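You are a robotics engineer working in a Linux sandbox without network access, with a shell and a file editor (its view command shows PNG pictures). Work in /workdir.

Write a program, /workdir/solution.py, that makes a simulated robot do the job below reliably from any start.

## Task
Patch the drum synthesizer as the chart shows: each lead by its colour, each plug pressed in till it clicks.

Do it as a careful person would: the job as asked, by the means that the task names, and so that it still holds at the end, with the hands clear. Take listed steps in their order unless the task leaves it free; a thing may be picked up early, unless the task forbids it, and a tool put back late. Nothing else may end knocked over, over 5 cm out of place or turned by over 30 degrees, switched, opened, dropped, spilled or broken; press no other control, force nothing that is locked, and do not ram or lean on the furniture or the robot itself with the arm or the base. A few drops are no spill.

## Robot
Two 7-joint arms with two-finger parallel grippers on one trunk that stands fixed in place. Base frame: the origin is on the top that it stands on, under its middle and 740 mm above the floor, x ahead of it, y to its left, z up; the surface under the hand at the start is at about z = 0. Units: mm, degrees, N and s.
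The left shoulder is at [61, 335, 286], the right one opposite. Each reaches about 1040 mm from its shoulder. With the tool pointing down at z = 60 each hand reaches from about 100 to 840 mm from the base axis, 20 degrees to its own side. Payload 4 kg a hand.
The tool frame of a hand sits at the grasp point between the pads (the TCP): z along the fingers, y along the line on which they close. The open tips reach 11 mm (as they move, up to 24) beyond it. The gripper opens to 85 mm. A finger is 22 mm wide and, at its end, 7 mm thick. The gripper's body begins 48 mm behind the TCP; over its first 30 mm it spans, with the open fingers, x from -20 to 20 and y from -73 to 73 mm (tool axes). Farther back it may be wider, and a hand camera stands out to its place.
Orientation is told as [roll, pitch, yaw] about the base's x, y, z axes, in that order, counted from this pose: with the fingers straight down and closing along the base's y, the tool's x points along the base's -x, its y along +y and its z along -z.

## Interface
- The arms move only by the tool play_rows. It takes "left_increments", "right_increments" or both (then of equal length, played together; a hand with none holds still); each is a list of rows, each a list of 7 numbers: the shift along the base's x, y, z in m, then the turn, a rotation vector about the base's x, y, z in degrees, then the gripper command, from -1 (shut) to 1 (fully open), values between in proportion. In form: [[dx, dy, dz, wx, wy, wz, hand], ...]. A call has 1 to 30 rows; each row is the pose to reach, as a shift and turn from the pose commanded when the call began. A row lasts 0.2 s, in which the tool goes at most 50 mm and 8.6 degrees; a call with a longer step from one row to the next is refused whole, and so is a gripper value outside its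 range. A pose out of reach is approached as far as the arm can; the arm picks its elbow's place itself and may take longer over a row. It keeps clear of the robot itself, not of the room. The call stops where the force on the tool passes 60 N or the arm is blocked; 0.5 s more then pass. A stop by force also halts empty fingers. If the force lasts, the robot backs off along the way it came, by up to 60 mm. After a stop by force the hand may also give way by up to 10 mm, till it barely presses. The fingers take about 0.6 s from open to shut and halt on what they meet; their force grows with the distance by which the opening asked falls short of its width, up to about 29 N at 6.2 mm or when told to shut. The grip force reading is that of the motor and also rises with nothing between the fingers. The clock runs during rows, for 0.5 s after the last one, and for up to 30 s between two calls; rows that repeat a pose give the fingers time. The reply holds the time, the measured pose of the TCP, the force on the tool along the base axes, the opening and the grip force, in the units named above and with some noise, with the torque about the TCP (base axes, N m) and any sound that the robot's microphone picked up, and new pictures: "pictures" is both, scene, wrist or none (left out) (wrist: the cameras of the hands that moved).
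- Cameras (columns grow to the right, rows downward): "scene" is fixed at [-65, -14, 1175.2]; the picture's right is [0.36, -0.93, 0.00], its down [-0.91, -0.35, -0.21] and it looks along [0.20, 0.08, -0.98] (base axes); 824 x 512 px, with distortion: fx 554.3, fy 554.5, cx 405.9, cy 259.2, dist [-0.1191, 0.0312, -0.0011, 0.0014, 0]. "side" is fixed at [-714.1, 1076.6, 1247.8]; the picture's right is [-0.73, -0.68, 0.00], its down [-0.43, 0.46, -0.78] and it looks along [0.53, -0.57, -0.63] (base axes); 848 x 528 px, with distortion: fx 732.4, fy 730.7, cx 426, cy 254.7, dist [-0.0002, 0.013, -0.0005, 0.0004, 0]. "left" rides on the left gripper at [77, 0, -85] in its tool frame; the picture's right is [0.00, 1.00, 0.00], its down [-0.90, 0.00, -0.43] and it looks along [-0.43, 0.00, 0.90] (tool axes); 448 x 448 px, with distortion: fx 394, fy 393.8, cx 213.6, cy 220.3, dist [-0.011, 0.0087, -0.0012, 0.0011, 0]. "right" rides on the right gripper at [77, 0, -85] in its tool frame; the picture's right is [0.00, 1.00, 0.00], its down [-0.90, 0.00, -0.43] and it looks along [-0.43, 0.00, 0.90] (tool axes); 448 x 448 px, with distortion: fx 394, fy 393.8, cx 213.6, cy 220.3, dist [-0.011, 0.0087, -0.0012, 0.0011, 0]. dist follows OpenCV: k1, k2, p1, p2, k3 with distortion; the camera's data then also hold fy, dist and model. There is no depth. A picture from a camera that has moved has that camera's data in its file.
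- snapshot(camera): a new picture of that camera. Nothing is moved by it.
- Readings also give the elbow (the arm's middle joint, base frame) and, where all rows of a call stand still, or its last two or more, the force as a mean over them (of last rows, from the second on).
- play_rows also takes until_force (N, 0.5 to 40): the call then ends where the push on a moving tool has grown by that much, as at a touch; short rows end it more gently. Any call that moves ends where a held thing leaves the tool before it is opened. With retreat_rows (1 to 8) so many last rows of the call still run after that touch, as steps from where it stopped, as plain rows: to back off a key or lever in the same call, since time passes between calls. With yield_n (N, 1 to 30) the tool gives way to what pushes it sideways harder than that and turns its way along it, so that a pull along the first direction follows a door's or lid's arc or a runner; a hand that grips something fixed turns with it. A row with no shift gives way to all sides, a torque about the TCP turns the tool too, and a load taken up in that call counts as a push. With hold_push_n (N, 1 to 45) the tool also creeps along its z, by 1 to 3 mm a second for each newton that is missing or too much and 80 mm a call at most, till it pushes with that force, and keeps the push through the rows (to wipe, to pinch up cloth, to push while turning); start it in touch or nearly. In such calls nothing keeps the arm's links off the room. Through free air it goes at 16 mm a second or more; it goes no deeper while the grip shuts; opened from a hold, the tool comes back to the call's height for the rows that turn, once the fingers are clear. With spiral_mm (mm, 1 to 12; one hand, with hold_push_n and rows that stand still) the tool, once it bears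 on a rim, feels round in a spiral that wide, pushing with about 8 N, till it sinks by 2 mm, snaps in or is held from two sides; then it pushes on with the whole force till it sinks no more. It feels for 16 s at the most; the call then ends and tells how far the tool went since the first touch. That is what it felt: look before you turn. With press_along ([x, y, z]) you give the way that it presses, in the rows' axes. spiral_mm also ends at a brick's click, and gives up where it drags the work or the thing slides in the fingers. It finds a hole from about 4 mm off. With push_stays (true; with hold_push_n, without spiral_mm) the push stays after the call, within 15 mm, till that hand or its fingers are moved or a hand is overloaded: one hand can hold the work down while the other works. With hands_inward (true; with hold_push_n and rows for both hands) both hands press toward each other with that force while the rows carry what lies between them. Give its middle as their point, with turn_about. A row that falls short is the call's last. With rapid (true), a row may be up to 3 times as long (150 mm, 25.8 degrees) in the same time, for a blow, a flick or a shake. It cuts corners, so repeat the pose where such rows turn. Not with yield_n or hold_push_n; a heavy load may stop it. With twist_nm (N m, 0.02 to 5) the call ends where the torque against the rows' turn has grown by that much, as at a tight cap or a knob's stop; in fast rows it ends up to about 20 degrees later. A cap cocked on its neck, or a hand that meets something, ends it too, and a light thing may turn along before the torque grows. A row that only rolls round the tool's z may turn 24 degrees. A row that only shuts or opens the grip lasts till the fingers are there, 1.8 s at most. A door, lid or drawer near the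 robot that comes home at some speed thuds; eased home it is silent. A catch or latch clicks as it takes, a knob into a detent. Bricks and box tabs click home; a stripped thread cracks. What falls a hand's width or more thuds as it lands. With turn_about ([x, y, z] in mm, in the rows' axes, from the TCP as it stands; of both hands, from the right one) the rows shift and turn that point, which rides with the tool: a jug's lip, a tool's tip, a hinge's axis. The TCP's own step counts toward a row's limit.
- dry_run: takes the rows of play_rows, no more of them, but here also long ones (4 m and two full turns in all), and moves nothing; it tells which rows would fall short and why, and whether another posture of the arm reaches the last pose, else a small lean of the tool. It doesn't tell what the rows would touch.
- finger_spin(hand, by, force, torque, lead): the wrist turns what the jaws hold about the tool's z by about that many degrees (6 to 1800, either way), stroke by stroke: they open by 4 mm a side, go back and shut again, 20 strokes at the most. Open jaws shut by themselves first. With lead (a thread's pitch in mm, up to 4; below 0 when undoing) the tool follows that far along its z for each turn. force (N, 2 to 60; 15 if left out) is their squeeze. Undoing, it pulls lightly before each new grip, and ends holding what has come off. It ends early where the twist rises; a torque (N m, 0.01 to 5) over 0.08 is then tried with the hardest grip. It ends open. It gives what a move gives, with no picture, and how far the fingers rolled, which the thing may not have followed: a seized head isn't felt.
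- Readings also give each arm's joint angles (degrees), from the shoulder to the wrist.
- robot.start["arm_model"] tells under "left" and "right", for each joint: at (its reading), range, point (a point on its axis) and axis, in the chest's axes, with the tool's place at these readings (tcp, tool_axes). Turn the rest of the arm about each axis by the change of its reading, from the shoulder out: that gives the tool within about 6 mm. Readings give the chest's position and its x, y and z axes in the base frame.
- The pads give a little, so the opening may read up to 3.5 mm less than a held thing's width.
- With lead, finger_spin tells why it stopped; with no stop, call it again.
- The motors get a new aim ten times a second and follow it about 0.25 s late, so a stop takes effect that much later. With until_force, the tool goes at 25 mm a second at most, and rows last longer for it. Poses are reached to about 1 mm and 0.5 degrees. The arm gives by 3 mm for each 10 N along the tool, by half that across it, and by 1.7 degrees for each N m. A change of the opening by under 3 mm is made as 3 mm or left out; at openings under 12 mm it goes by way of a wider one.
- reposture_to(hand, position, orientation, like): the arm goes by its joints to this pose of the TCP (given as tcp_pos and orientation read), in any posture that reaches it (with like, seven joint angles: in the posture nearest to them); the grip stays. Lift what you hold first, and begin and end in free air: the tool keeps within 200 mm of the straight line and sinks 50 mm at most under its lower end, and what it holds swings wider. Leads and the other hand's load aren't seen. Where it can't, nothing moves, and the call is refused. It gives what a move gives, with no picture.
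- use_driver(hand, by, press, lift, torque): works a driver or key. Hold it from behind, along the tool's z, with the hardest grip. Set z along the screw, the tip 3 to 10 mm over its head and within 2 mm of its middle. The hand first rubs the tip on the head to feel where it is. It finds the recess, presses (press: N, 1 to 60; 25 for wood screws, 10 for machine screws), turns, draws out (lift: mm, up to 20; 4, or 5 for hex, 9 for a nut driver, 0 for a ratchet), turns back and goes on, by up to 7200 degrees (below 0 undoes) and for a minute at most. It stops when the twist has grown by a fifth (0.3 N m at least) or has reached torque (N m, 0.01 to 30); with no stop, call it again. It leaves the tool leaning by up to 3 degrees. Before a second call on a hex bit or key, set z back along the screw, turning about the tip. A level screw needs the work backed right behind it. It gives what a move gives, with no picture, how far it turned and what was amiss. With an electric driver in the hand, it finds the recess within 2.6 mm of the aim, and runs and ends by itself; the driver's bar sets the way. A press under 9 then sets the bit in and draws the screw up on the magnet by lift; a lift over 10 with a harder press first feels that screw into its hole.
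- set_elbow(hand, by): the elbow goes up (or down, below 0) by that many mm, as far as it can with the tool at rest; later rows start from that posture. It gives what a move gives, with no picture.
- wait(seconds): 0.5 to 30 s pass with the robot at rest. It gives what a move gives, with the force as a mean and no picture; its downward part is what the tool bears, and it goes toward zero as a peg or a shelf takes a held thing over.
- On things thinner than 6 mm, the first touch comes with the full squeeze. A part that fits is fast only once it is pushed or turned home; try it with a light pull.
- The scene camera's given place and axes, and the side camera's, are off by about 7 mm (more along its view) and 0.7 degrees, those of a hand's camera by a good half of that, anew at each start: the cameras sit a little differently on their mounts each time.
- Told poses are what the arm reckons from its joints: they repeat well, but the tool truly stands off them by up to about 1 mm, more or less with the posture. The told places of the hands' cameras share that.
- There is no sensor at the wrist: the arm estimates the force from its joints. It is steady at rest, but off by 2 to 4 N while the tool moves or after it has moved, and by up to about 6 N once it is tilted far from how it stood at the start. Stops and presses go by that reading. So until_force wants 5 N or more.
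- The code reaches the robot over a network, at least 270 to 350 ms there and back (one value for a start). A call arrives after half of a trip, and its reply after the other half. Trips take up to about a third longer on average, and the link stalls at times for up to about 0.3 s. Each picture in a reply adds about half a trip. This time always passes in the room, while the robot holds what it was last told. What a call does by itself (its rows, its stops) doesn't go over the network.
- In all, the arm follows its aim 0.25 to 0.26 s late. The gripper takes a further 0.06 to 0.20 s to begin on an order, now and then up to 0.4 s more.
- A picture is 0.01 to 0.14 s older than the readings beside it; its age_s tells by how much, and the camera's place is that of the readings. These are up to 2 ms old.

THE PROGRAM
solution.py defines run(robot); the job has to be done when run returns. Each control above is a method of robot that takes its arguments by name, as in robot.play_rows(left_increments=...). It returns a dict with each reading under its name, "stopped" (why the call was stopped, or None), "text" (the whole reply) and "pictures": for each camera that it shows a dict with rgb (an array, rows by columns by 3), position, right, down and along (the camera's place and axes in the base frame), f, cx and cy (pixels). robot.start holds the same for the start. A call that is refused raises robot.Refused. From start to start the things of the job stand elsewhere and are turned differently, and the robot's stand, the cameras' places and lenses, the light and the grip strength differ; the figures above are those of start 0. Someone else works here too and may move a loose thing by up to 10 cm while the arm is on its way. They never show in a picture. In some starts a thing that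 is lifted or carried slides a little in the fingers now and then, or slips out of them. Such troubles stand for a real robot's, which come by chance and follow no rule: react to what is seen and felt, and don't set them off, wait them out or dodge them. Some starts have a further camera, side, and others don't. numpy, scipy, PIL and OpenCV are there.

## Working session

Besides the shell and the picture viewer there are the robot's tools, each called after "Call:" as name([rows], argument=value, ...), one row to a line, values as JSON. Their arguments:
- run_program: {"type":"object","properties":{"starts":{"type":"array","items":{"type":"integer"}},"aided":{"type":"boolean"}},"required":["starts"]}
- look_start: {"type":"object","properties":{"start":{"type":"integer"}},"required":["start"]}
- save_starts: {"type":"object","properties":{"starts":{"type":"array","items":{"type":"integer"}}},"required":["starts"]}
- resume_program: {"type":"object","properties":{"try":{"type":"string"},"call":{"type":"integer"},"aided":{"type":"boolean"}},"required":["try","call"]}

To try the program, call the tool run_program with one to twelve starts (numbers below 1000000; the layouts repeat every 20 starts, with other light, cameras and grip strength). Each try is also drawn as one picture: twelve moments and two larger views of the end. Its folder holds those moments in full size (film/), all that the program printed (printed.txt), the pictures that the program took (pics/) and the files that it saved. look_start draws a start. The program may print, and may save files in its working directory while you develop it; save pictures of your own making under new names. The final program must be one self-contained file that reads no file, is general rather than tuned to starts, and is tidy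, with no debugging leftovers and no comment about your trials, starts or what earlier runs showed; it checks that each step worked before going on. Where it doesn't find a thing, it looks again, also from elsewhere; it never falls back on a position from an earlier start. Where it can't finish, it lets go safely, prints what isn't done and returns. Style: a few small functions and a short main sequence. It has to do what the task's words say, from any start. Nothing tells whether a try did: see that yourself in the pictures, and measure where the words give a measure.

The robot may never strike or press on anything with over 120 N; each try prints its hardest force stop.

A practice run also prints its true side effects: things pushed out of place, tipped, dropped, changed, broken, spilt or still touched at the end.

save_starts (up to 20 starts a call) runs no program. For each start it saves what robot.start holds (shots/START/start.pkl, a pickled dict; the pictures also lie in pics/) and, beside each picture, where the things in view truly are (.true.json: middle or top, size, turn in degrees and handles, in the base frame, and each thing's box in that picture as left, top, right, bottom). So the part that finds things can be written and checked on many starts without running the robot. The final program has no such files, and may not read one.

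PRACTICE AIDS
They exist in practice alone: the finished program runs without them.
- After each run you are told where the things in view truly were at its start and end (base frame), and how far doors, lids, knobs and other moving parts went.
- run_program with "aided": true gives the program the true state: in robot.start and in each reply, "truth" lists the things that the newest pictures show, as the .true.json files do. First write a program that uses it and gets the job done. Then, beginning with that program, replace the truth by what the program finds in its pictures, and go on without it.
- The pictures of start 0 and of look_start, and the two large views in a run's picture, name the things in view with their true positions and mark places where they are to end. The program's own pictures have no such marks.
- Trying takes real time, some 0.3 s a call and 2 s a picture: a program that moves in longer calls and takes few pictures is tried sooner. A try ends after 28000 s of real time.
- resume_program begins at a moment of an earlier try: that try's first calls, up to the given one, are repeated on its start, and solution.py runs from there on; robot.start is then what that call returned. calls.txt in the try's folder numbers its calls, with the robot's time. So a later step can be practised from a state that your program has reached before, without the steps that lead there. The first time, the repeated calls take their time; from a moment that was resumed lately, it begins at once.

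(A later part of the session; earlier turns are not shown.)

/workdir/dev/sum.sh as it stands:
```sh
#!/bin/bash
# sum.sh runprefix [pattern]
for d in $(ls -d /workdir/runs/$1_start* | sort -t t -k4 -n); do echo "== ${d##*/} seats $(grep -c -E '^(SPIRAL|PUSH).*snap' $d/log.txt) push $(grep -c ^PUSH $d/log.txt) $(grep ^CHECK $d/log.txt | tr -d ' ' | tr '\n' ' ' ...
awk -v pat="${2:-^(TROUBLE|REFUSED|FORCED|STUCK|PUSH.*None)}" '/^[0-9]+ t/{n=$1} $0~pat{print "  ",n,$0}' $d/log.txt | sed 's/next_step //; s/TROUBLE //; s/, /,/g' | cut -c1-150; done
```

Call:
run_program(starts=[25,45,42,43,63,64,26,46], aided=true)

```text
start 25: the program ran to its end; ended at 1287 s after 614 calls; force stops 0; side effects: none; picture: runs/018_start25/film.png
truly, at the start (base frame, mm): yellow patch lead middle [273.0, -210.0, 3.0]; yellow patch plug middle [253.0, -106.0, 6.0], turned 9.0 degrees; yellow patch plug middle [293.0, -106.0, 6.0], turned 2.0 degrees; red patch lead middle [124.0, -203.0, 3.0]; red patch plug middle [112.0, -99.0, 6.0], turned 4.0 degrees; red patch plug middle [152.0, -102.0, 6.0], turned -2.0 degrees; blue patch lead middle [185.0, 559.0, 4.0]; blue patch plug middle [233.0, 466.0, 6.0], turned -153.0 degrees; blue patch plug middle [195.0, 455.0, 6.0], turned -178.0 degrees; green patch lead middle [151.0, 509.0, 3.0]; orange patch lead middle [205.0, -210.0, 3.0]; orange patch plug middle [185.0, -106.0, 6.0], turned 8.0 degrees; orange patch plug middle [225.0, -106.0, 6.0], turned 2.0 degrees; grey brush tray middle [465.0, -265.0, 11.0], turned -90.0 degrees; job log pad middle [625.0, -390.0, 6.0], turned -6.0 degrees
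truly, at the end (base frame, mm): yellow patch lead middle [151.0, 303.0, 59.0]; yellow patch plug middle [219.0, 351.0, 61.0], turned -58.0 degrees; yellow patch plug middle [157.0, 251.0, 61.0], turned -99.0 degrees; red patch lead middle [153.0, 232.0, 76.0]; red patch plug middle [172.0, 358.0, 61.0], turned -11.0 degrees; red patch plug middle [189.0, 137.0, 61.0], turned -102.0 degrees; blue patch lead middle [373.0, 47.0, 18.0]; blue patch plug middle [374.0, 113.0, 9.0], turned 147.0 degrees; blue patch plug middle [319.0, 45.0, 6.0], turned -27.0 degrees; green patch lead middle [133.0, 228.0, 104.0]; green patch plug middle [197.0, 191.0, 61.0], turned -121.0 degrees; green patch plug middle [164.0, 304.0, 61.0], turned 39.0 degrees; orange patch lead middle [149.0, 149.0, 77.0]; orange patch plug middle [149.0, 198.0, 61.0], turned -5.0 degrees; orange patch plug middle [182.0, 84.0, 61.0], turned -67.0 degrees; patch chart middle [484.0, 394.0, 133.0], turned -87.0 degrees
Not patched: blue, green

start 45: the program ran to its end; ended at 983 s after 458 calls; force stops 0; side effects: none; picture: runs/018_start45/film.png
truly, at the start (base frame, mm): yellow patch lead middle [273.0, -210.0, 3.0]; yellow patch plug middle [253.0, -106.0, 6.0], turned 9.0 degrees; yellow patch plug middle [293.0, -106.0, 6.0], turned 2.0 degrees; red patch lead middle [124.0, -203.0, 3.0]; red patch plug middle [112.0, -99.0, 6.0], turned 4.0 degrees; red patch plug middle [152.0, -102.0, 6.0], turned -2.0 degrees; blue patch lead middle [185.0, 559.0, 4.0]; blue patch plug middle [233.0, 466.0, 6.0], turned -153.0 degrees; blue patch plug middle [195.0, 455.0, 6.0], turned -178.0 degrees; green patch lead middle [151.0, 509.0, 3.0]; green patch plug middle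 [95.0, 422.0, 6.0], turned 158.0 degrees; orange patch lead middle [205.0, -210.0, 3.0]; orange patch plug middle [185.0, -106.0, 6.0], turned 8.0 degrees; orange patch plug middle [225.0, -106.0, 6.0], turned 2.0 degrees; grey brush tray middle [465.0, -265.0, 11.0], turned -90.0 degrees; job log pad middle [625.0, -390.0, 6.0], turned -6.0 degrees
truly, at the end (base frame, mm): yellow patch lead middle [142.0, 237.0, 60.0]; yellow patch plug middle [198.0, 296.0, 61.0], turned -50.0 degrees; yellow patch plug middle [158.0, 184.0, 61.0], turned -87.0 degrees; red patch lead middle [155.0, 169.0, 75.0]; red patch plug middle [150.0, 292.0, 61.0], turned 8.0 degrees; red patch plug middle [215.0, 81.0, 61.0], turned -91.0 degrees; blue patch lead middle [140.0, 159.0, 80.0]; blue patch plug middle [167.0, 77.0, 61.0], turned -102.0 degrees; blue patch plug middle [202.0, 242.0, 61.0], turned 6.0 degrees; green patch lead middle [148.0, 186.0, 90.0]; green patch plug middle [211.0, 135.0, 61.0], turned -107.0 degrees; green patch plug middle [154.0, 239.0, 61.0], turned 49.0 degrees; orange patch lead middle [140.0, 62.0, 101.0]; orange patch plug middle [219.0, 27.0, 61.0], turned -94.0 degrees; orange patch plug middle [163.0, 131.0, 61.0], turned 16.0 degrees; patch chart middle [484.0, 394.0, 133.0], turned -87.0 degrees
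All leads are patched.

start 42: the program ran to its end; ended at 3456 s after 1404 calls; force stops 0; side effects: none; picture: runs/018_start42/film.png
truly, at the start (base frame, mm): yellow patch lead middle [334.0, -207.0, 3.0]; yellow patch plug middle [309.0, -104.0, 6.0], turned 3.0 degrees; yellow patch plug middle [349.0, -104.0, 6.0], turned 2.0 degrees; red patch lead middle [171.0, -209.0, 3.0]; red patch plug middle [162.0, -105.0, 6.0], turned 2.0 degrees; red patch plug middle [202.0, -109.0, 6.0], turned -4.0 degrees; blue patch lead middle [225.0, 561.0, 3.0]; blue patch plug middle [260.0, 463.0, 6.0], turned -164.0 degrees; blue patch plug middle [221.0, 457.0, 6.0], turned -169.0 degrees; green patch lead middle [155.0, 542.0, 3.0]; green patch plug middle [184.0, 442.0, 6.0], turned -167.0 degrees; green patch plug middle [144.0, 438.0, 6.0], turned -172.0 degrees; orange patch lead middle [269.0, -199.0, 3.0]; orange patch plug middle [237.0, -100.0, 6.0], turned 27.0 degrees; orange patch plug middle [276.0, -93.0, 6.0], turned 12.0 degrees; patch chart middle [506.0, 400.0, 133.0], turned -95.0 degrees
truly, at the end (base frame, mm): yellow patch lead middle [133.0, 232.0, 72.0]; yellow patch plug middle [154.0, 169.0, 61.0], turned -69.0 degrees; yellow patch plug middle [197.0, 279.0, 61.0], turned 29.0 degrees; red patch lead middle [204.0, 151.0, 95.0]; red patch plug middle [308.0, 109.0, 16.0], turned 37.0 degrees; red patch plug middle [149.0, 276.0, 65.0], turned 32.0 degrees; blue patch lead middle [138.0, 153.0, 108.0]; blue patch plug middle [160.0, 61.0, 61.0], turned -99.0 degrees; blue patch plug middle [199.0, 225.0, 61.0], turned 14.0 degrees; green patch lead middle [132.0, 152.0, 107.0]; green patch plug middle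 [205.0, 117.0, 61.0], turned -85.0 degrees; orange patch lead middle [135.0, 45.0, 116.0]; orange patch plug middle [210.0, 9.0, 61.0], turned -90.0 degrees; orange patch plug middle [157.0, 115.0, 61.0], turned 5.0 degrees; patch chart middle [511.0, 407.0, 133.0], turned -95.0 degrees
Not patched: red

start 43: the program ran to its end; ended at 2153 s after 920 calls; force stops 0; side effects: none; picture: runs/018_start43/film.png
truly, at the start (base frame, mm): yellow patch lead middle [318.0, -313.0, 3.0]; yellow patch plug middle [304.0, -209.0, 6.0], turned 3.0 degrees; yellow patch plug middle [344.0, -212.0, 6.0], turned -2.0 degrees; red patch lead middle [214.0, -304.0, 5.0]; red patch plug middle [160.0, -214.0, 6.0], turned 41.0 degrees; red patch plug middle [197.0, -200.0, 6.0], turned 23.0 degrees; blue patch lead middle [270.0, 478.0, 3.0]; blue patch plug middle [284.0, 374.0, 6.0], turned -176.0 degrees; blue patch plug middle [244.0, 377.0, 6.0], turned 179.0 degrees; green patch lead middle [184.0, 465.0, 3.0]; green patch plug middle [183.0, 361.0, 6.0], turned 176.0 degrees; green patch plug middle [144.0, 369.0, 6.0], turned 171.0 degrees; orange patch lead middle [255.0, -310.0, 4.0]; orange patch plug middle [235.0, -207.0, 6.0], turned 19.0 degrees; orange patch plug middle [275.0, -207.0, 6.0], turned 2.0 degrees; patch chart middle [506.0, 274.0, 133.0], turned -89.0 degrees
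truly, at the end (base frame, mm): yellow patch lead middle [162.0, 130.0, 75.0]; yellow patch plug middle [184.0, 63.0, 62.0], turned -83.0 degrees; yellow patch plug middle [231.0, 172.0, 61.0], turned 7.0 degrees; red patch lead middle [173.0, 47.0, 88.0]; red patch plug middle [233.0, -44.0, 61.0], turned -90.0 degrees; red patch plug middle [183.0, 171.0, 61.0], turned 28.0 degrees; blue patch lead middle [161.0, 40.0, 93.0]; blue patch plug middle [185.0, -45.0, 61.0], turned -96.0 degrees; blue patch plug middle [232.0, 118.0, 61.0], turned 19.0 degrees; green patch lead middle [167.0, 38.0, 93.0]; green patch plug middle [233.0, 10.0, 61.0], turned -77.0 degrees; green patch plug middle [184.0, 117.0, 61.0], turned 36.0 degrees; orange patch lead middle [358.0, -69.0, 35.0]; orange patch plug middle [324.0, -25.0, 20.0], turned -97.0 degrees; orange patch plug middle [366.0, -84.0, 11.0], turned -53.0 degrees; patch chart middle [506.0, 274.0, 133.0], turned -89.0 degrees
Not patched: orange

start 63: the program ran to its end; ended at 2288 s after 956 calls; force stops 0; side effects: none; picture: runs/018_start63/film.png
truly, at the start (base frame, mm): yellow patch lead middle [318.0, -313.0, 3.0]; yellow patch plug middle [304.0, -209.0, 6.0], turned 3.0 degrees; yellow patch plug middle [344.0, -212.0, 6.0], turned -2.0 degrees; red patch lead middle [214.0, -304.0, 5.0]; red patch plug middle [160.0, -214.0, 6.0], turned 42.0 degrees; red patch plug middle [198.0, -200.0, 6.0], turned 23.0 degrees; blue patch lead middle [270.0, 478.0, 3.0]; blue patch plug middle [284.0, 374.0, 6.0], turned -176.0 degrees; blue patch plug middle [244.0, 377.0, 6.0], turned 179.0 degrees; green patch lead middle [184.0, 465.0, 3.0]; green patch plug middle [183.0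, 361.0, 6.0], turned 176.0 degrees; green patch plug middle [144.0, 369.0, 6.0], turned 171.0 degrees; orange patch lead middle [255.0, -310.0, 4.0]; orange patch plug middle [235.0, -206.0, 6.0], turned 19.0 degrees; orange patch plug middle [275.0, -206.0, 6.0], turned 2.0 degrees; drum synthesizer middle [235.0, 37.0, 32.0], turned -89.0 degrees
truly, at the end (base frame, mm): yellow patch lead middle [167.0, 112.0, 72.0]; yellow patch plug middle [230.0, 171.0, 61.0], turned -11.0 degrees; yellow patch plug middle [182.0, 63.0, 61.0], turned -86.0 degrees; red patch lead middle [171.0, 46.0, 94.0]; red patch plug middle [229.0, -45.0, 61.0], turned -87.0 degrees; red patch plug middle [182.0, 171.0, 61.0], turned 26.0 degrees; blue patch lead middle [169.0, 48.0, 81.0]; blue patch plug middle [181.0, -45.0, 61.0], turned -112.0 degrees; blue patch plug middle [230.0, 117.0, 61.0], turned 14.0 degrees; green patch lead middle [161.0, 36.0, 104.0]; green patch plug middle [229.0, 9.0, 61.0], turned -79.0 degrees; green patch plug middle [182.0, 117.0, 61.0], turned 34.0 degrees; orange patch lead middle [356.0, -49.0, 12.0]; orange patch plug middle [315.0, -55.0, 8.0], turned -22.0 degrees; orange patch plug middle [376.0, -50.0, 7.0], turned -102.0 degrees; patch chart middle [506.0, 274.0, 133.0], turned -89.0 degrees
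Not patched: orange

start 64: the program ran to its end; ended at 1305 s after 592 calls; force stops 0; side effects: none; picture: runs/018_start64/film.png
truly, at the start (base frame, mm): yellow patch lead middle [335.0, -379.0, 3.0]; yellow patch plug middle [305.0, -279.0, 6.0], turned 14.0 degrees; yellow patch plug middle [344.0, -275.0, 6.0], turned 8.0 degrees; red patch lead middle [188.0, -357.0, 3.0]; red patch plug middle [164.0, -255.0, 6.0], turned 12.0 degrees; red patch plug middle [204.0, -253.0, 6.0], turned 5.0 degrees; blue patch lead middle [255.0, 423.0, 3.0]; blue patch plug middle [264.0, 319.0, 6.0], turned -179.0 degrees; blue patch plug middle [224.0, 323.0, 6.0], turned 176.0 degrees; green patch lead middle [166.0, 365.0, 3.0]; green patch plug middle [192.0, 264.0, 6.0], turned -169.0 degrees; green patch plug middle [152.0, 262.0, 6.0], turned -174.0 degrees; orange patch lead middle [256.0, -360.0, 3.0]; orange patch plug middle [235.0, -257.0, 6.0], turned 7.0 degrees; orange patch plug middle [275.0, -257.0, 6.0], turned 2.0 degrees; grey brush tray middle [515.0, -415.0, 11.0], turned -90.0 degrees
truly, at the end (base frame, mm): yellow patch lead middle [185.0, 77.0, 70.0]; yellow patch plug middle [236.0, 147.0, 61.0], turned 0.0 degrees; yellow patch plug middle [204.0, 33.0, 61.0], turned -82.0 degrees; red patch lead middle [200.0, 16.0, 78.0]; red patch plug middle [189.0, 140.0, 61.0], turned 9.0 degrees; red patch plug middle [267.0, -67.0, 61.0], turned -89.0 degrees; blue patch lead middle [188.0, 5.0, 83.0]; blue patch plug middle [220.0, -74.0, 61.0], turned -88.0 degrees; blue patch plug middle [244.0, 93.0, 62.0], turned 27.0 degrees; green patch lead middle [245.0, 65.0, 88.0]; green patch plug middle [197.0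, 87.0, 61.0], turned 118.0 degrees; green patch plug middle [260.0, -13.0, 61.0], turned 18.0 degrees; orange patch lead middle [195.0, -87.0, 114.0]; orange patch plug middle [275.0, -120.0, 61.0], turned -90.0 degrees; orange patch plug middle [212.0, -20.0, 61.0], turned 5.0 degrees; patch chart middle [503.0, 221.0, 133.0], turned -91.0 degrees
All leads are patched.

start 26: the program ran to its end; ended at 1015 s after 461 calls; force stops 0; side effects: none; picture: runs/018_start26/film.png
truly, at the start (base frame, mm): yellow patch lead middle [331.0, -173.0, 3.0]; yellow patch plug middle [307.0, -70.0, 6.0], turned 10.0 degrees; yellow patch plug middle [347.0, -69.0, 6.0], turned 4.0 degrees; red patch lead middle [180.0, -218.0, 3.0]; red patch plug middle [163.0, -115.0, 6.0], turned 7.0 degrees; red patch plug middle [202.0, -116.0, 6.0], turned 1.0 degrees; blue patch lead middle [238.0, 583.0, 3.0]; blue patch plug middle [271.0, 484.0, 6.0], turned -165.0 degrees; blue patch plug middle [231.0, 479.0, 6.0], turned -170.0 degrees; green patch lead middle [176.0, 534.0, 3.0]; green patch plug middle [198.0, 432.0, 6.0], turned -172.0 degrees; green patch plug middle [158.0, 431.0, 6.0], turned -177.0 degrees; orange patch lead middle [256.0, -190.0, 3.0]; orange patch plug middle [233.0, -88.0, 6.0], turned 9.0 degrees; orange patch plug middle [273.0, -87.0, 6.0], turned 4.0 degrees; patch chart middle [547.0, 388.0, 133.0], turned -88.0 degrees
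truly, at the end (base frame, mm): yellow patch lead middle [175.0, 274.0, 74.0]; yellow patch plug middle [198.0, 206.0, 61.0], turned -89.0 degrees; yellow patch plug middle [243.0, 315.0, 61.0], turned -19.0 degrees; red patch lead middle [190.0, 189.0, 86.0]; red patch plug middle [249.0, 100.0, 61.0], turned -92.0 degrees; red patch plug middle [195.0, 314.0, 61.0], turned -1.0 degrees; blue patch lead middle [180.0, 171.0, 93.0]; blue patch plug middle [244.0, 261.0, 61.0], turned 3.0 degrees; blue patch plug middle [201.0, 98.0, 61.0], turned -104.0 degrees; green patch lead middle [196.0, 201.0, 81.0]; green patch plug middle [196.0, 260.0, 61.0], turned 4.0 degrees; green patch plug middle [247.0, 154.0, 61.0], turned -98.0 degrees; orange patch lead middle [222.0, 98.0, 86.0]; orange patch plug middle [199.0, 152.0, 61.0], turned 4.0 degrees; orange patch plug middle [250.0, 46.0, 61.0], turned -90.0 degrees; patch chart middle [547.0, 388.0, 133.0], turned -88.0 degrees
All leads are patched.

start 46: the program ran to its end; ended at 1008 s after 479 calls; force stops 0; side effects: none; picture: runs/018_start46/film.png
truly, at the start (base frame, mm): yellow patch lead middle [331.0, -173.0, 3.0]; yellow patch plug middle [307.0, -70.0, 6.0], turned 10.0 degrees; yellow patch plug middle [347.0, -69.0, 6.0], turned 4.0 degrees; red patch lead middle [180.0, -218.0, 3.0]; red patch plug middle [163.0, -115.0, 6.0], turned 7.0 degrees; red patch plug middle [202.0, -116.0, 6.0], turned 1.0 degrees; blue patch lead middle [238.0, 583.0, 3.0]; blue patch plug middle [271.0, 484.0, 6.0], turned -165.0 degrees; blue patch plug middle [231.0, 479.0, 6.0], turned -170.0 degrees; green patch lead middle [176.0, 534.0, 3.0]; green patch plug middle [198.0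, 432.0, 6.0], turned -172.0 degrees; green patch plug middle [158.0, 431.0, 6.0], turned -177.0 degrees; orange patch lead middle [256.0, -190.0, 3.0]; orange patch plug middle [233.0, -88.0, 6.0], turned 9.0 degrees; orange patch plug middle [273.0, -87.0, 6.0], turned 4.0 degrees; blue band t-shirt middle [555.0, 31.0, 35.0], its own corners (two of the hem, then the upper outer ends) [[560.0, 111.0, 2.0], [578.0, 36.0, 1.0], [457.0, 14.0, 1.0], [628.0, 91.0, 3.0]], the middle of its top edge [502.0, -61.0, 2.0], 17% lying open
truly, at the end (base frame, mm): yellow patch lead middle [179.0, 253.0, 73.0]; yellow patch plug middle [198.0, 206.0, 61.0], turned -86.0 degrees; red patch lead middle [185.0, 191.0, 94.0]; red patch plug middle [195.0, 314.0, 61.0], turned 0.0 degrees; blue patch lead middle [183.0, 190.0, 86.0]; blue patch plug middle [201.0, 98.0, 61.0], turned -103.0 degrees; blue patch plug middle [244.0, 262.0, 61.0], turned 12.0 degrees; green patch lead middle [202.0, 185.0, 91.0]; green patch plug middle [196.0, 260.0, 61.0], turned 5.0 degrees; green patch plug middle [247.0, 153.0, 61.0], turned -91.0 degrees; orange patch lead middle [222.0, 97.0, 89.0]; orange patch plug middle [199.0, 152.0, 61.0], turned 12.0 degrees; orange patch plug middle [250.0, 46.0, 61.0], turned -91.0 degrees; patch chart middle [547.0, 388.0, 133.0], turned -88.0 degrees
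All leads are patched.
```

```bash
cd /workdir && dev/sum.sh 018 | head -150
```

```text
== 018_start25 seats 10 push 1 CHECK[4,9,11] CHECK[2,6]  Not patched: blue, green
   481 blue the right arm fell short: None
   483 blue the right arm fell short: None
   486 blue the right arm fell short: None
   505 blue the left hand missed the hanging pin
   532 blue the jacks are not where they were
   551 blue the plug did not click
   562 blue the right arm fell short: None
   564 blue the right arm fell short: None
   575 blue the jacks are not where they were
   586 blue the jacks are not where they were
   597 blue the right arm fell short: None
   599 blue the right arm fell short: None
== 018_start26 seats 10 push 0 CHECK[4,11]  All leads are patched.
== 018_start42 seats 11 push 3 CHECK[4,8,11] CHECK[4,8,11]  Not patched: red
   174 FORCED 1 silent
   189 red the plug did not click
   202 red the right arm fell short: None
   215 red the right arm fell short: None
   226 red the right arm fell short: None
   237 red the right arm fell short: None
   250 PUSH [-1.0,-3.4,-16.4] None
   254 red the right hand missed the standing plug
   332 PUSH [0.8,0.4,-14.8] None
   334 red the right arm fell short: None
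   359 red the right arm fell short: stopped in row 3 (right hand): the held thing left the tool; the commanded pose is now the measured one
   401 red the offered plug was not seen
   430 red the left arm fell short: stopped in row 3 (left hand): the held thing left the tool; the commanded pose is now the measured one
   454 red the left arm fell short: stopped in row 4 (left hand): the held thing left the tool; the commanded pose is now the measured one
   481 red the offered plug was not seen
   519 red the offered plug was not seen
   557 red the offered plug was not seen
   587 red the left arm fell short: stopped in row 4 (left hand): the held thing left the tool; the commanded pose is now the measured one
   612 red the left arm fell short: stopped in row 5 (left hand): the held thing left the tool; the commanded pose is now the measured one
   645 red the offered plug was not seen
   683 red the offered plug was not seen
   721 red the offered plug was not seen
   913 PUSH [0.4,0.3,-15.3] None
   1044 red the offered plug was not seen
   1081 red the offered plug was not seen
   1118 red the offered plug was not seen
   1155 red the offered plug was not seen
   1192 red the offered plug was not seen
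   1218 red the left arm fell short: stopped in row 6 (left hand): the held thing left the tool; the commanded pose is now the measured one
   1239 red the left arm fell short: stopped in row 6 (left hand): the held thing left the tool; the commanded pose is now the measured one
   1259 red the grasp missed the plug
   1282 red the grasp missed the plug
   1305 red the grasp missed the plug
   1328 red the grasp missed the plug
   1351 red the grasp missed the plug
   1374 red the grasp missed the plug
   1397 red the grasp missed the plug
== 018_start43 seats 10 push 7 CHECK[4,7,10,11] CHECK[4,7,10,11]  Not patched: orange
   64 FORCED 5 light
   361 FORCED 3 light
   420 FORCED 10 silent
   435 orange the plug did not click
   452 orange the plug did not click
   469 orange the plug did not click
   482 PUSH [-1.8,4.9,-18.6] None
   486 orange the right hand missed the standing plug
   550 FORCED 7 light
   558 PUSH [-4.5,3.2,-14.7] None
   566 orange the plug did not click
   577 PUSH [-3.6,-0.5,-14.6] None
   587 PUSH [1.0,-6.0,-15.2] None
   597 PUSH [9.1,9.4,-15.1] None
   605 orange the plug did not click
   616 PUSH [0.3,5.4,-8.9] None
   620 orange the right hand missed the standing plug
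   650 orange the hanging plug was not seen
   657 orange the hanging plug was not seen
   664 orange the hanging plug was not seen
   671 orange the hanging plug was not seen
   678 orange the hanging plug was not seen
   682 orange the right arm fell short: None
   689 orange the hanging plug was not seen
   696 orange the hanging plug was not seen
   737 orange the plug has moved
   767 orange the plug has moved
   816 orange the right hand missed the plug's body
   833 orange the right hand missed the plug's body
   846 orange the right hand missed the plug's body
   859 orange the right hand missed the plug's body
   871 orange the offered plug was not seen
   883 orange the offered plug was not seen
   895 orange the offered plug was not seen
   907 orange the offered plug was not seen
== 018_start45 seats 10 push 0 CHECK[4,11]  All leads are patched.
== 018_start46 seats 10 push 0 CHECK[4,11]  All leads are patched.
   418 orange the left hand missed the hanging pin
== 018_start63 seats 10 push 11 CHECK[4,7,10,11] CHECK[4,7]  Not patched: orange
   64 FORCED 5 light
   369 FORCED 3 light
   435 FORCED 10 silent
   450 PUSH [-1.7,-8.8,-18.6] None
   454 orange the right hand missed the standing plug
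   518 FORCED 7 light
   524 PUSH [2.0,-0.3,-15.2] None
   534 PUSH [-2.6,0.5,-14.4] None
   542 orange the plug did not click
   553 PUSH [-1.9,0.6,-15.9] None
   563 PUSH [5.1,-0.8,-16.0] None
   573 PUSH [-2.5,-6.3,-15.4] None
   581 orange the plug did not click
   592 PUSH [-0.1,3.5,-15.7] None
   602 PUSH [5.4,3.3,-15.9] None
   612 PUSH [0.4,-6.1,-15.4] None
   620 orange the plug did not click
   629 orange the plug did not click
   664 orange the hanging plug was not seen
   671 orange the hanging plug was not seen
   678 orange the hanging plug was not seen
   685 orange the hanging plug was not seen
   692 orange the hanging plug was not seen
   696 orange the right arm fell short: None
   703 orange the hanging plug was not seen
   710 orange the hanging plug was not seen
   736 orange the grasp missed the plug
   769 orange the grasp missed the plug
   784 orange the grasp missed the plug
   817 orange the grasp missed the plug
   850 orange the grasp missed the plug
   883 orange the grasp missed the plug
   916 orange the grasp missed the plug
   949 orange the grasp missed the plug
== 018_start64 seats 10 push 5 CHECK[4,11]  All leads are patched.
   92 FORCED 0 (-4.5,0)
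   149 FORCED 8 (4.5,0)
   278 FORCED 2 (0,4.5)
   282 PUSH [-2.5,-4.0,-5.9] None
   292 PUSH [-1.6,-4.4,-11.5] None
   379 FORCED 6 (-5,5)
   385 PUSH [2.1,-4.9,-5.0] None
   388 PUSH [1.5,-5.2,-5.0] None
   396 green the plug did not click
   409 PUSH [-0.8,2.8,-10.6] None
   413 green the right hand missed the standing plug
   439 green the hanging plug was not seen
   450 green the hanging plug was not seen
```

```bash
cd /workdir && grep -n -E '^(GRASP|AIM|SPIRAL|PUSH|CHECK|TROUBLE|PANEL|STUCK|OFFER|HANG)' runs/018_start25/log.txt | cut -c1-170 | head -120
```

```text
21:GRASP [292.8, -108.3, 6.0] [0.0, 1.0, 0.0] 26 -1 0 0 0
36:OFFER 0 [1.0, -3.6, -1.7] [-0.0, 0.0, 0.0]
55:HANG [373.5, -62.0, 216.1] [5.3, 0.0, -99.9] [3.0, -5.4, 0.1]
62:PANEL 12 [0.3, -0.1, 0.0] 0.03
68:AIM 5 [0, 0, 0] 6 [-1.3, -0.1, 0.0]
73:SPIRAL [-0.8, -0.2, -15.8] snap
82:OFFER 0 [1.1, 0.5, -2.0] [-0.0, 0.3, 0.0]
94:PANEL 6 [-0.8, -0.1, 0.0] -0.08
98:AIM 0 [0, 0, 0] 3 [-0.6, 0.0, 0.0]
103:SPIRAL [-0.7, -0.2, -15.4] snap
115:GRASP [152.4, -103.9, 6.0] [0.1, 1.0, 0.0] 26 -1 0 0 0
130:OFFER 0 [1.0, -2.4, -1.7] [-0.0, 0.0, 0.0]
149:HANG [371.2, -64.5, 213.6] [4.4, 0.0, -99.9] [9.1, -14.8, -0.6]
156:PANEL 10 [1.1, -0.1, 0.0] 0.09
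162:AIM 8 [0, 0, 0] 5 [-1.6, 0.0, 0.0]
167:SPIRAL [-1.1, -0.0, -15.7] snap
174:OFFER 0 [0.7, 3.4, -1.2] [-0.0, -0.0, 0.0]
186:PANEL 7 [-0.9, -0.0, 0.0] -0.03
190:AIM 1 [0, 0, 0] 3 [-0.7, 0.1, 0.0]
195:SPIRAL [-0.3, 0.1, -15.5] snap
208:GRASP [232.1, 469.0, 6.0] [0.3, -1.0, 0.0] 26 -1 0 -8 0
224:OFFER 0 [0.8, -4.3, -1.4] [-0.0, -0.0, 0.0]
243:HANG [371.7, -78.0, 213.0] [0.8, 0.0, -100.0] [-0.1, 6.4, 3.1]
250:PANEL 8 [0.7, 0.1, 0.0] 0.03
256:AIM 9 [0, 0, 0] 5 [-1.5, -0.0, 0.0]
261:SPIRAL [-1.0, 0.0, -15.9] snap
268:OFFER 0 [0.5, 6.3, -0.9] [-0.0, 0.0, 0.0]
280:PANEL 7 [-1.0, -0.1, 0.0] 0.05
284:AIM 2 [0, 0, 0] 3 [-0.4, 0.2, 0.0]
289:SPIRAL [-1.2, -0.4, -15.9] snap
302:GRASP [132.4, 407.6, 6.0] [-0.4, -0.9, 0.0] 0 -1 -30 0 0
324:GRASP [339.9, 450.2, 6.0] [-0.3, -1.0, 0.0] 26 -1 0 0 0
340:OFFER 0 [0.2, -3.0, -0.4] [-0.0, -0.0, 0.0]
359:HANG [380.1, -82.8, 217.3] [-1.1, 0.0, -100.0] [7.1, -1.6, 3.2]
366:PANEL 6 [0.6, 0.2, 0.0] -0.13
372:AIM 6 [0, 0, 0] 4 [-0.9, -0.1, 0.0]
377:SPIRAL [-1.5, 0.0, -15.5] snap
386:OFFER 0 [-0.1, 12.0, 0.1] [-0.0, 0.1, 0.0]
398:PANEL 3 [-0.1, 0.2, 0.0] 0.27
402:AIM 3 [0, 0, 0] 1 [-0.7, -0.2, 0.0]
407:SPIRAL [-1.5, -0.1, -14.9] snap
418:GRASP [225.2, -108.3, 6.0] [-0.0, 1.0, 0.0] 26 -1 0 0 0
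433:OFFER 0 [0.8, -2.7, -1.4] [-0.0, 0.0, 0.0]
452:HANG [373.5, -62.8, 214.8] [5.1, 0.0, -99.9] [6.5, 0.2, 1.4]
459:PANEL 4 [0.3, -0.2, 0.0] -0.2
465:AIM 10 [0, 0, 0] 2 [-1.2, -0.5, 0.0]
470:SPIRAL [-1.6, 0.4, -15.6] snap
477:OFFER 0 [0.8, 1.6, -1.4] [-0.0, -0.0, 0.0]
489:PANEL 2 [-0.8, -0.2, 0.0] 0.03
493:AIM 7 [0, 0, 0] 2 [-1.2, -0.4, 0.0]
498:SPIRAL [-0.3, 0.1, -9.6] None
500:PUSH [-0.5, 0.3, -15.4] snap
509:CHECK [4, 9, 11]
512:PANEL 2 [0.1, -0.2, 0.0] -0.05
515:PANEL 2 [-0.4, -0.1, 0.0] 0.01
518:PANEL 1 [-54.3, -32.8, 0.0] 19.48
521:PANEL 3 [0.7, -0.1, 0.0] -0.04
539:TROUBLE next_step blue the right arm fell short: None
542:TROUBLE next_step blue the right arm fell short: None
546:TROUBLE next_step blue the right arm fell short: None
561:HANG [408.7, -75.6, 178.2] [-4.6, 0.0, -99.5] [24.8, 12.3, -1.1]
567:TROUBLE next_step blue the left hand missed the hanging pin
581:HANG [361.7, -36.6, 176.9] [9.4, 0.0, -99.6] [-0.1, -3.2, -1.6]
588:PANEL 1 [-8.5, 61.5, 0.0] -12.48
597:TROUBLE next_step blue the jacks are not where they were
601:PANEL 2 [21.8, 52.8, 0.0] -12.53
609:AIM 9 [15, -30, 25] 1 [2.0, 3.3, 0.0]
614:SPIRAL [-1.7, 1.9, 5.6] None
617:SPIRAL [0.9, 3.7, 8.6] None
620:SPIRAL [-1.5, 2.8, 4.9] None
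622:TROUBLE next_step blue the plug did not click
626:PANEL 2 [-8.7, 61.0, 0.0] -12.48
632:AIM 9 [0, 0, 0] 1 [2.0, 3.0, 0.0]
636:TROUBLE next_step blue the right arm fell short: None
639:TROUBLE next_step blue the right arm fell short: None
643:PANEL 2 [1.4, 57.1, 0.0] -16.95
652:TROUBLE next_step blue the jacks are not where they were
656:PANEL 2 [2.4, 56.7, 0.0] -17.24
665:TROUBLE next_step blue the jacks are not where they were
669:PANEL 2 [21.7, 53.0, 0.0] -12.74
675:AIM 9 [0, 0, 0] 1 [2.0, 3.0, 0.0]
679:TROUBLE next_step blue the right arm fell short: None
682:TROUBLE next_step blue the right arm fell short: None
697:CHECK [2, 6]
```

View /workdir/runs/018_start25/film.png

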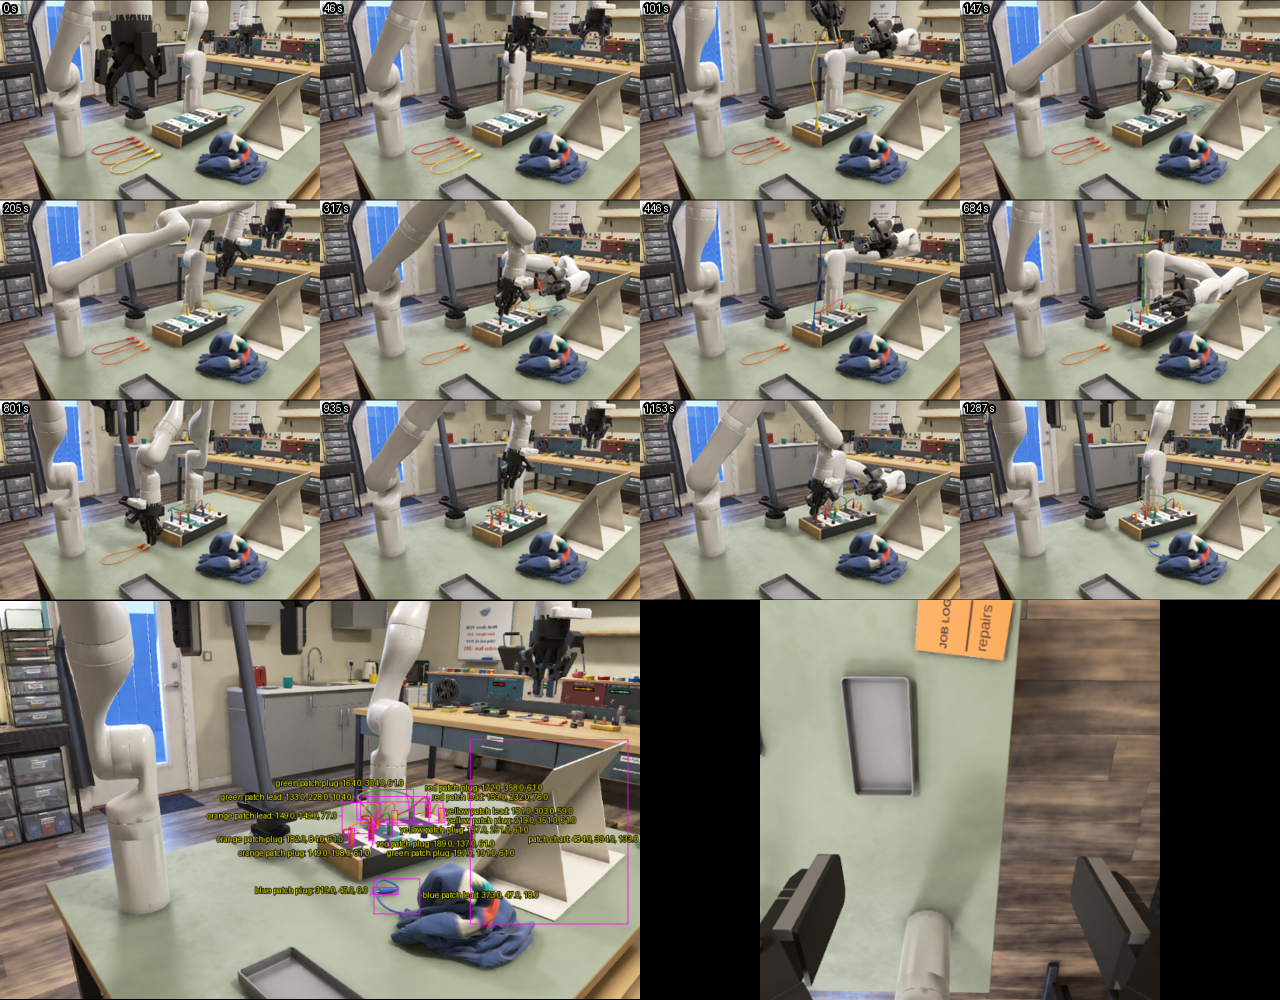

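```bash
cd /workdir && sed -n 503,548p runs/018_start25/log.txt | cut -c1-210; ls runs/018_start25/ | grep -E '^(v4[4-9]|s)' | tr '\n' ' '; cat dev/lib.py dev/mont.py
```

```text
451 t935 attempt/next_step/plug_in r p[213.4, 130.1, 218.9] F[0, 0, -2] w25.6 q[39, 40, -45, 80, 15, 74, -82]
452 t937 check_patch/look_from/park r p[235.9, 130.6, 316.4] F[1, 0, -1] w25.6 q[39, 37, -46, 65, 13, 91, -80]
453 t942 look_from/park/travel r p[540.0, -379.7, 450.1] F[-1, 0, -1] w25.6 q[-23, 30, -41, 45, 20, 110, -6]
454 t946 check_patch/look_from/travel r p[275.6, 159.4, 330.2] F[0, 1, -2] w25.6 q[50, 35, -34, 58, 19, 91, -79]
455 t949 check_patch/look_from/grip r p[276.0, 159.2, 330.4] F[0, 1, -2] w84.8 q[50, 35, -34, 58, 19, 91, -79]
456 t950 look_from/_logged_look/look r p[276.0, 159.2, 330.4] F[0, 1, -2] w84.8 q[50, 35, -34, 58, 19, 91, -79]
CHECK [4, 9, 11]
457 t952 <genexpr>/look_from/travel r p[309.6, 79.9, 330.2] F[0, 0, -2] w84.8 q[35, 28, -40, 71, 18, 86, -73]
458 t953 look_from/_logged_look/look r p[309.6, 80.2, 329.8] F[0, 0, -2] w84.8 q[35, 28, -40, 71, 18, 86, -73]
PANEL 2 [0.1, -0.2, 0.0] -0.05
459 t956 <genexpr>/look_from/travel r p[329.7, 169.7, 329.9] F[0, 0, 0] w84.8 q[50, 40, -29, 49, 18, 95, -72]
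460 t957 look_from/_logged_look/look r p[330.0, 169.6, 330.1] F[-1, 0, 0] w84.8 q[50, 40, -29, 49, 18, 95, -72]
PANEL 2 [-0.4, -0.1, 0.0] 0.01
461 t960 <genexpr>/look_from/travel r p[329.8, -30.6, 330.1] F[-1, 1, -1] w84.8 q[8, 21, -57, 86, 18, 82, -65]
462 t961 look_from/_logged_look/look r p[329.8, -30.2, 330.0] F[-1, 1, -1] w84.8 q[8, 21, -57, 86, 18, 82, -66]
PANEL 1 [-54.3, -32.8, 0.0] 19.48
463 t964 <genexpr>/look_from/travel r p[400.3, 80.1, 379.6] F[-1, -1, -1] w84.8 q[35, 36, -37, 48, 21, 101, -62]
464 t966 look_from/_logged_look/look r p[400.1, 80.0, 379.8] F[0, -1, -1] w84.8 q[35, 36, -37, 49, 21, 101, -62]
PANEL 3 [0.7, -0.1, 0.0] -0.04
465 t969 next_step/pull_out/move r p[253.6, 241.3, 220.3] F[0, 0, 1] w26.4 q[53, 53, -35, 48, 16, 88, -78]
466 t971 next_step/pull_out/move r p[224.8, 242.3, 120.7] F[0, 1, 0] w26.4 q[54, 56, -35, 62, 17, 72, -81]
467 t973 pull_out/pull_hard/grip r p[224.8, 242.0, 121.0] F[-1, 0, -1] w22.4 q[54, 56, -35, 62, 17, 72, -81]
468 t974 pull_out/pull_hard/grip l p[380.1, 480.1, 380.1] F[1, 0, 0] w0.0 q[-73, 12, -59, 86, 10, 88, 45]
469 t979 pull_out/pull_hard/travel l p[270.1, 446.2, 266.8] F[1, 1, 0] w0.0 q[-55, 18, -11, 104, -11, 90, -23]
470 t981 pull_out/pull_hard/move l p[232.4, 345.7, 114.8] F[2, 0, 0] w0.0 q[-48, 27, -13, 133, -17, 51, -20]
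471 t983 pull_out/pull_hard/move l p[224.6, 324.9, 81.3] F[1, 0, 0] w0.0 q[-46, 33, -14, 138, -20, 41, -19]
472 t985 pull_hard/grip_standing/move r p[208.8, 240.8, 80.1] F[0, 0, 1] w22.4 q[54, 58, -35, 66, 19, 66, -84]
473 t987 pull_hard/grip_standing/grip r p[208.8, 241.1, 80.4] F[0, 1, 2] w12.0 q[54, 58, -35, 66, 19, 66, -84]
474 t990 next_step/pull_out/pull_hard l p[224.9, 325.4, 76.0] F[4, 1, 42] w0.0 q[-46, 34, -14, 137, -20, 40, -18]
475 t995 next_step/pull_out/pull_hard r p[209.0, 241.0, 125.8] F[0, 1, -2] w12.0 q[54, 55, -35, 63, 18, 71, -83] heard: pop
476 t997 next_step/pull_out/pull_hard l p[224.5, 325.1, 113.5] F[0, 0, -2] w0.0 q[-46, 26, -14, 136, -19, 48, -20]
477 t999 pull_hard/park/grip l p[224.5, 325.0, 113.4] F[0, 0, -2] w24.0 q[-46, 26, -14, 136, -19, 48, -20]
478 t1001 pull_out/pull_hard/park l p[244.7, 379.0, 195.6] F[1, 0, -1] w24.0 q[-50, 17, -11, 122, -15, 72, -22]
479 t1004 pull_out/pull_hard/park l p[244.3, 379.2, 299.8] F[1, 0, 0] w24.0 q[-50, 7, -10, 111, -15, 93, -26]
480 t1008 pull_hard/park/travel l p[379.7, 479.8, 380.2] F[1, -1, 0] w24.0 q[-71, 11, -56, 86, 9, 88, 45]
481 t1011 next_step/hang_lead/move r p[207.9, 239.9, 383.2] F[-2, -2, -10] w12.0 q[67, 50, -18, 16, 2, 117, -78]
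TROUBLE next_step blue the right arm fell short: None
482 t-1 patch_lead/attempt/side
483 t1012 next_step/hang_lead/move r p[207.5, 239.1, 385.5] F[-3, -3, -14] w12.0 q[67, 50, -18, 16, 2, 117, -78]
TROUBLE next_step blue the right arm fell short: None
484 t-1 patch_lead/attempt/side
485 t1014 next_step/hang_lead/move r p[208.3, 236.2, 401.0] F[-3, -4, -15] w12.0 q[66, 49, -25, 16, 8, 118, -79]
486 t1015 next_step/hang_lead/move r p[208.2, 236.3, 400.9] F[-3, -4, -15] w12.0 q[66, 49, -25, 16, 8, 118, -79]
TROUBLE next_step blue the right arm fell short: None
487 t-1 patch_lead/attempt/side
488 t1017 next_step/hang_lead/move r p[208.2, 236.2, 401.0] F[-3, -4, -15] w12.0 q[66, 49, -25, 16, 8, 118, -79]
s481.png s483.png s486.png s505.png s532.png s551.png s562.png s564.png s575.png s586.png s597.png s599.png solution.py v440.pkl v440.png v443.pkl v443.png v456.pkl v456.png v458.pkl v458.png v460.pkl v460.png v462.pkl v462.png v464.pkl v464.png v494.pkl v494.png v496.pkl v496.png v498.pkl v498.png import glob,pickle,json,sys
for _f in sorted(glob.glob('/workdir/src/*.py')): exec(open(_f).read())
np.set_printoptions(precision=1,suppress=True,linewidth=170)
def load_view(f):
    t=pickle.load(open(f,'rb')); v=View(*t[:4]); v.width=t[4]; v.truth=t[5]; return v
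def start(s): return pickle.load(open(f'/workdir/shots/{s}/start.pkl','rb'))
import sys,cv2,numpy as np
def mont(files,out,cols=3,size=None):
    ims=[cv2.imread(f) if isinstance(f,str) else f for f in files]
    if size: ims=[cv2.resize(i,(int(i.shape[1]*size/i.shape[0]),size),interpolation=cv2.INTER_CUBIC if size>i.shape[0] else cv2.INTER_AREA) for i in ims]
    h=max(i.shape[0] for i in ims); w=max(i.shape[1] for i in ims)
    rows=(len(ims)+cols-1)//cols
    o=np.zeros((rows*h,cols*w,3),np.uint8)
    for k,i in enumerate(ims):
        i=i.copy()
        if isinstance(files[k],str): cv2.putText(i,files[k].split('/')[-1][:-4],(4,14),0,0.5,(255,0,255),1)
        o[k//cols*h:k//cols*h+i.shape[0],k%cols*w:k%cols*w+i.shape[1]]=i
    cv2.imwrite(out,o)
if __name__=='__main__':
    mont(sys.argv[3:],'/workdir/w/a.png',int(sys.argv[1]),int(sys.argv[2]))
```

```bash
cd /workdir && python3 dev/mont.py 2 700 runs/018_start25/v456.png runs/018_start25/v464.png
```

```text
(no output)
```

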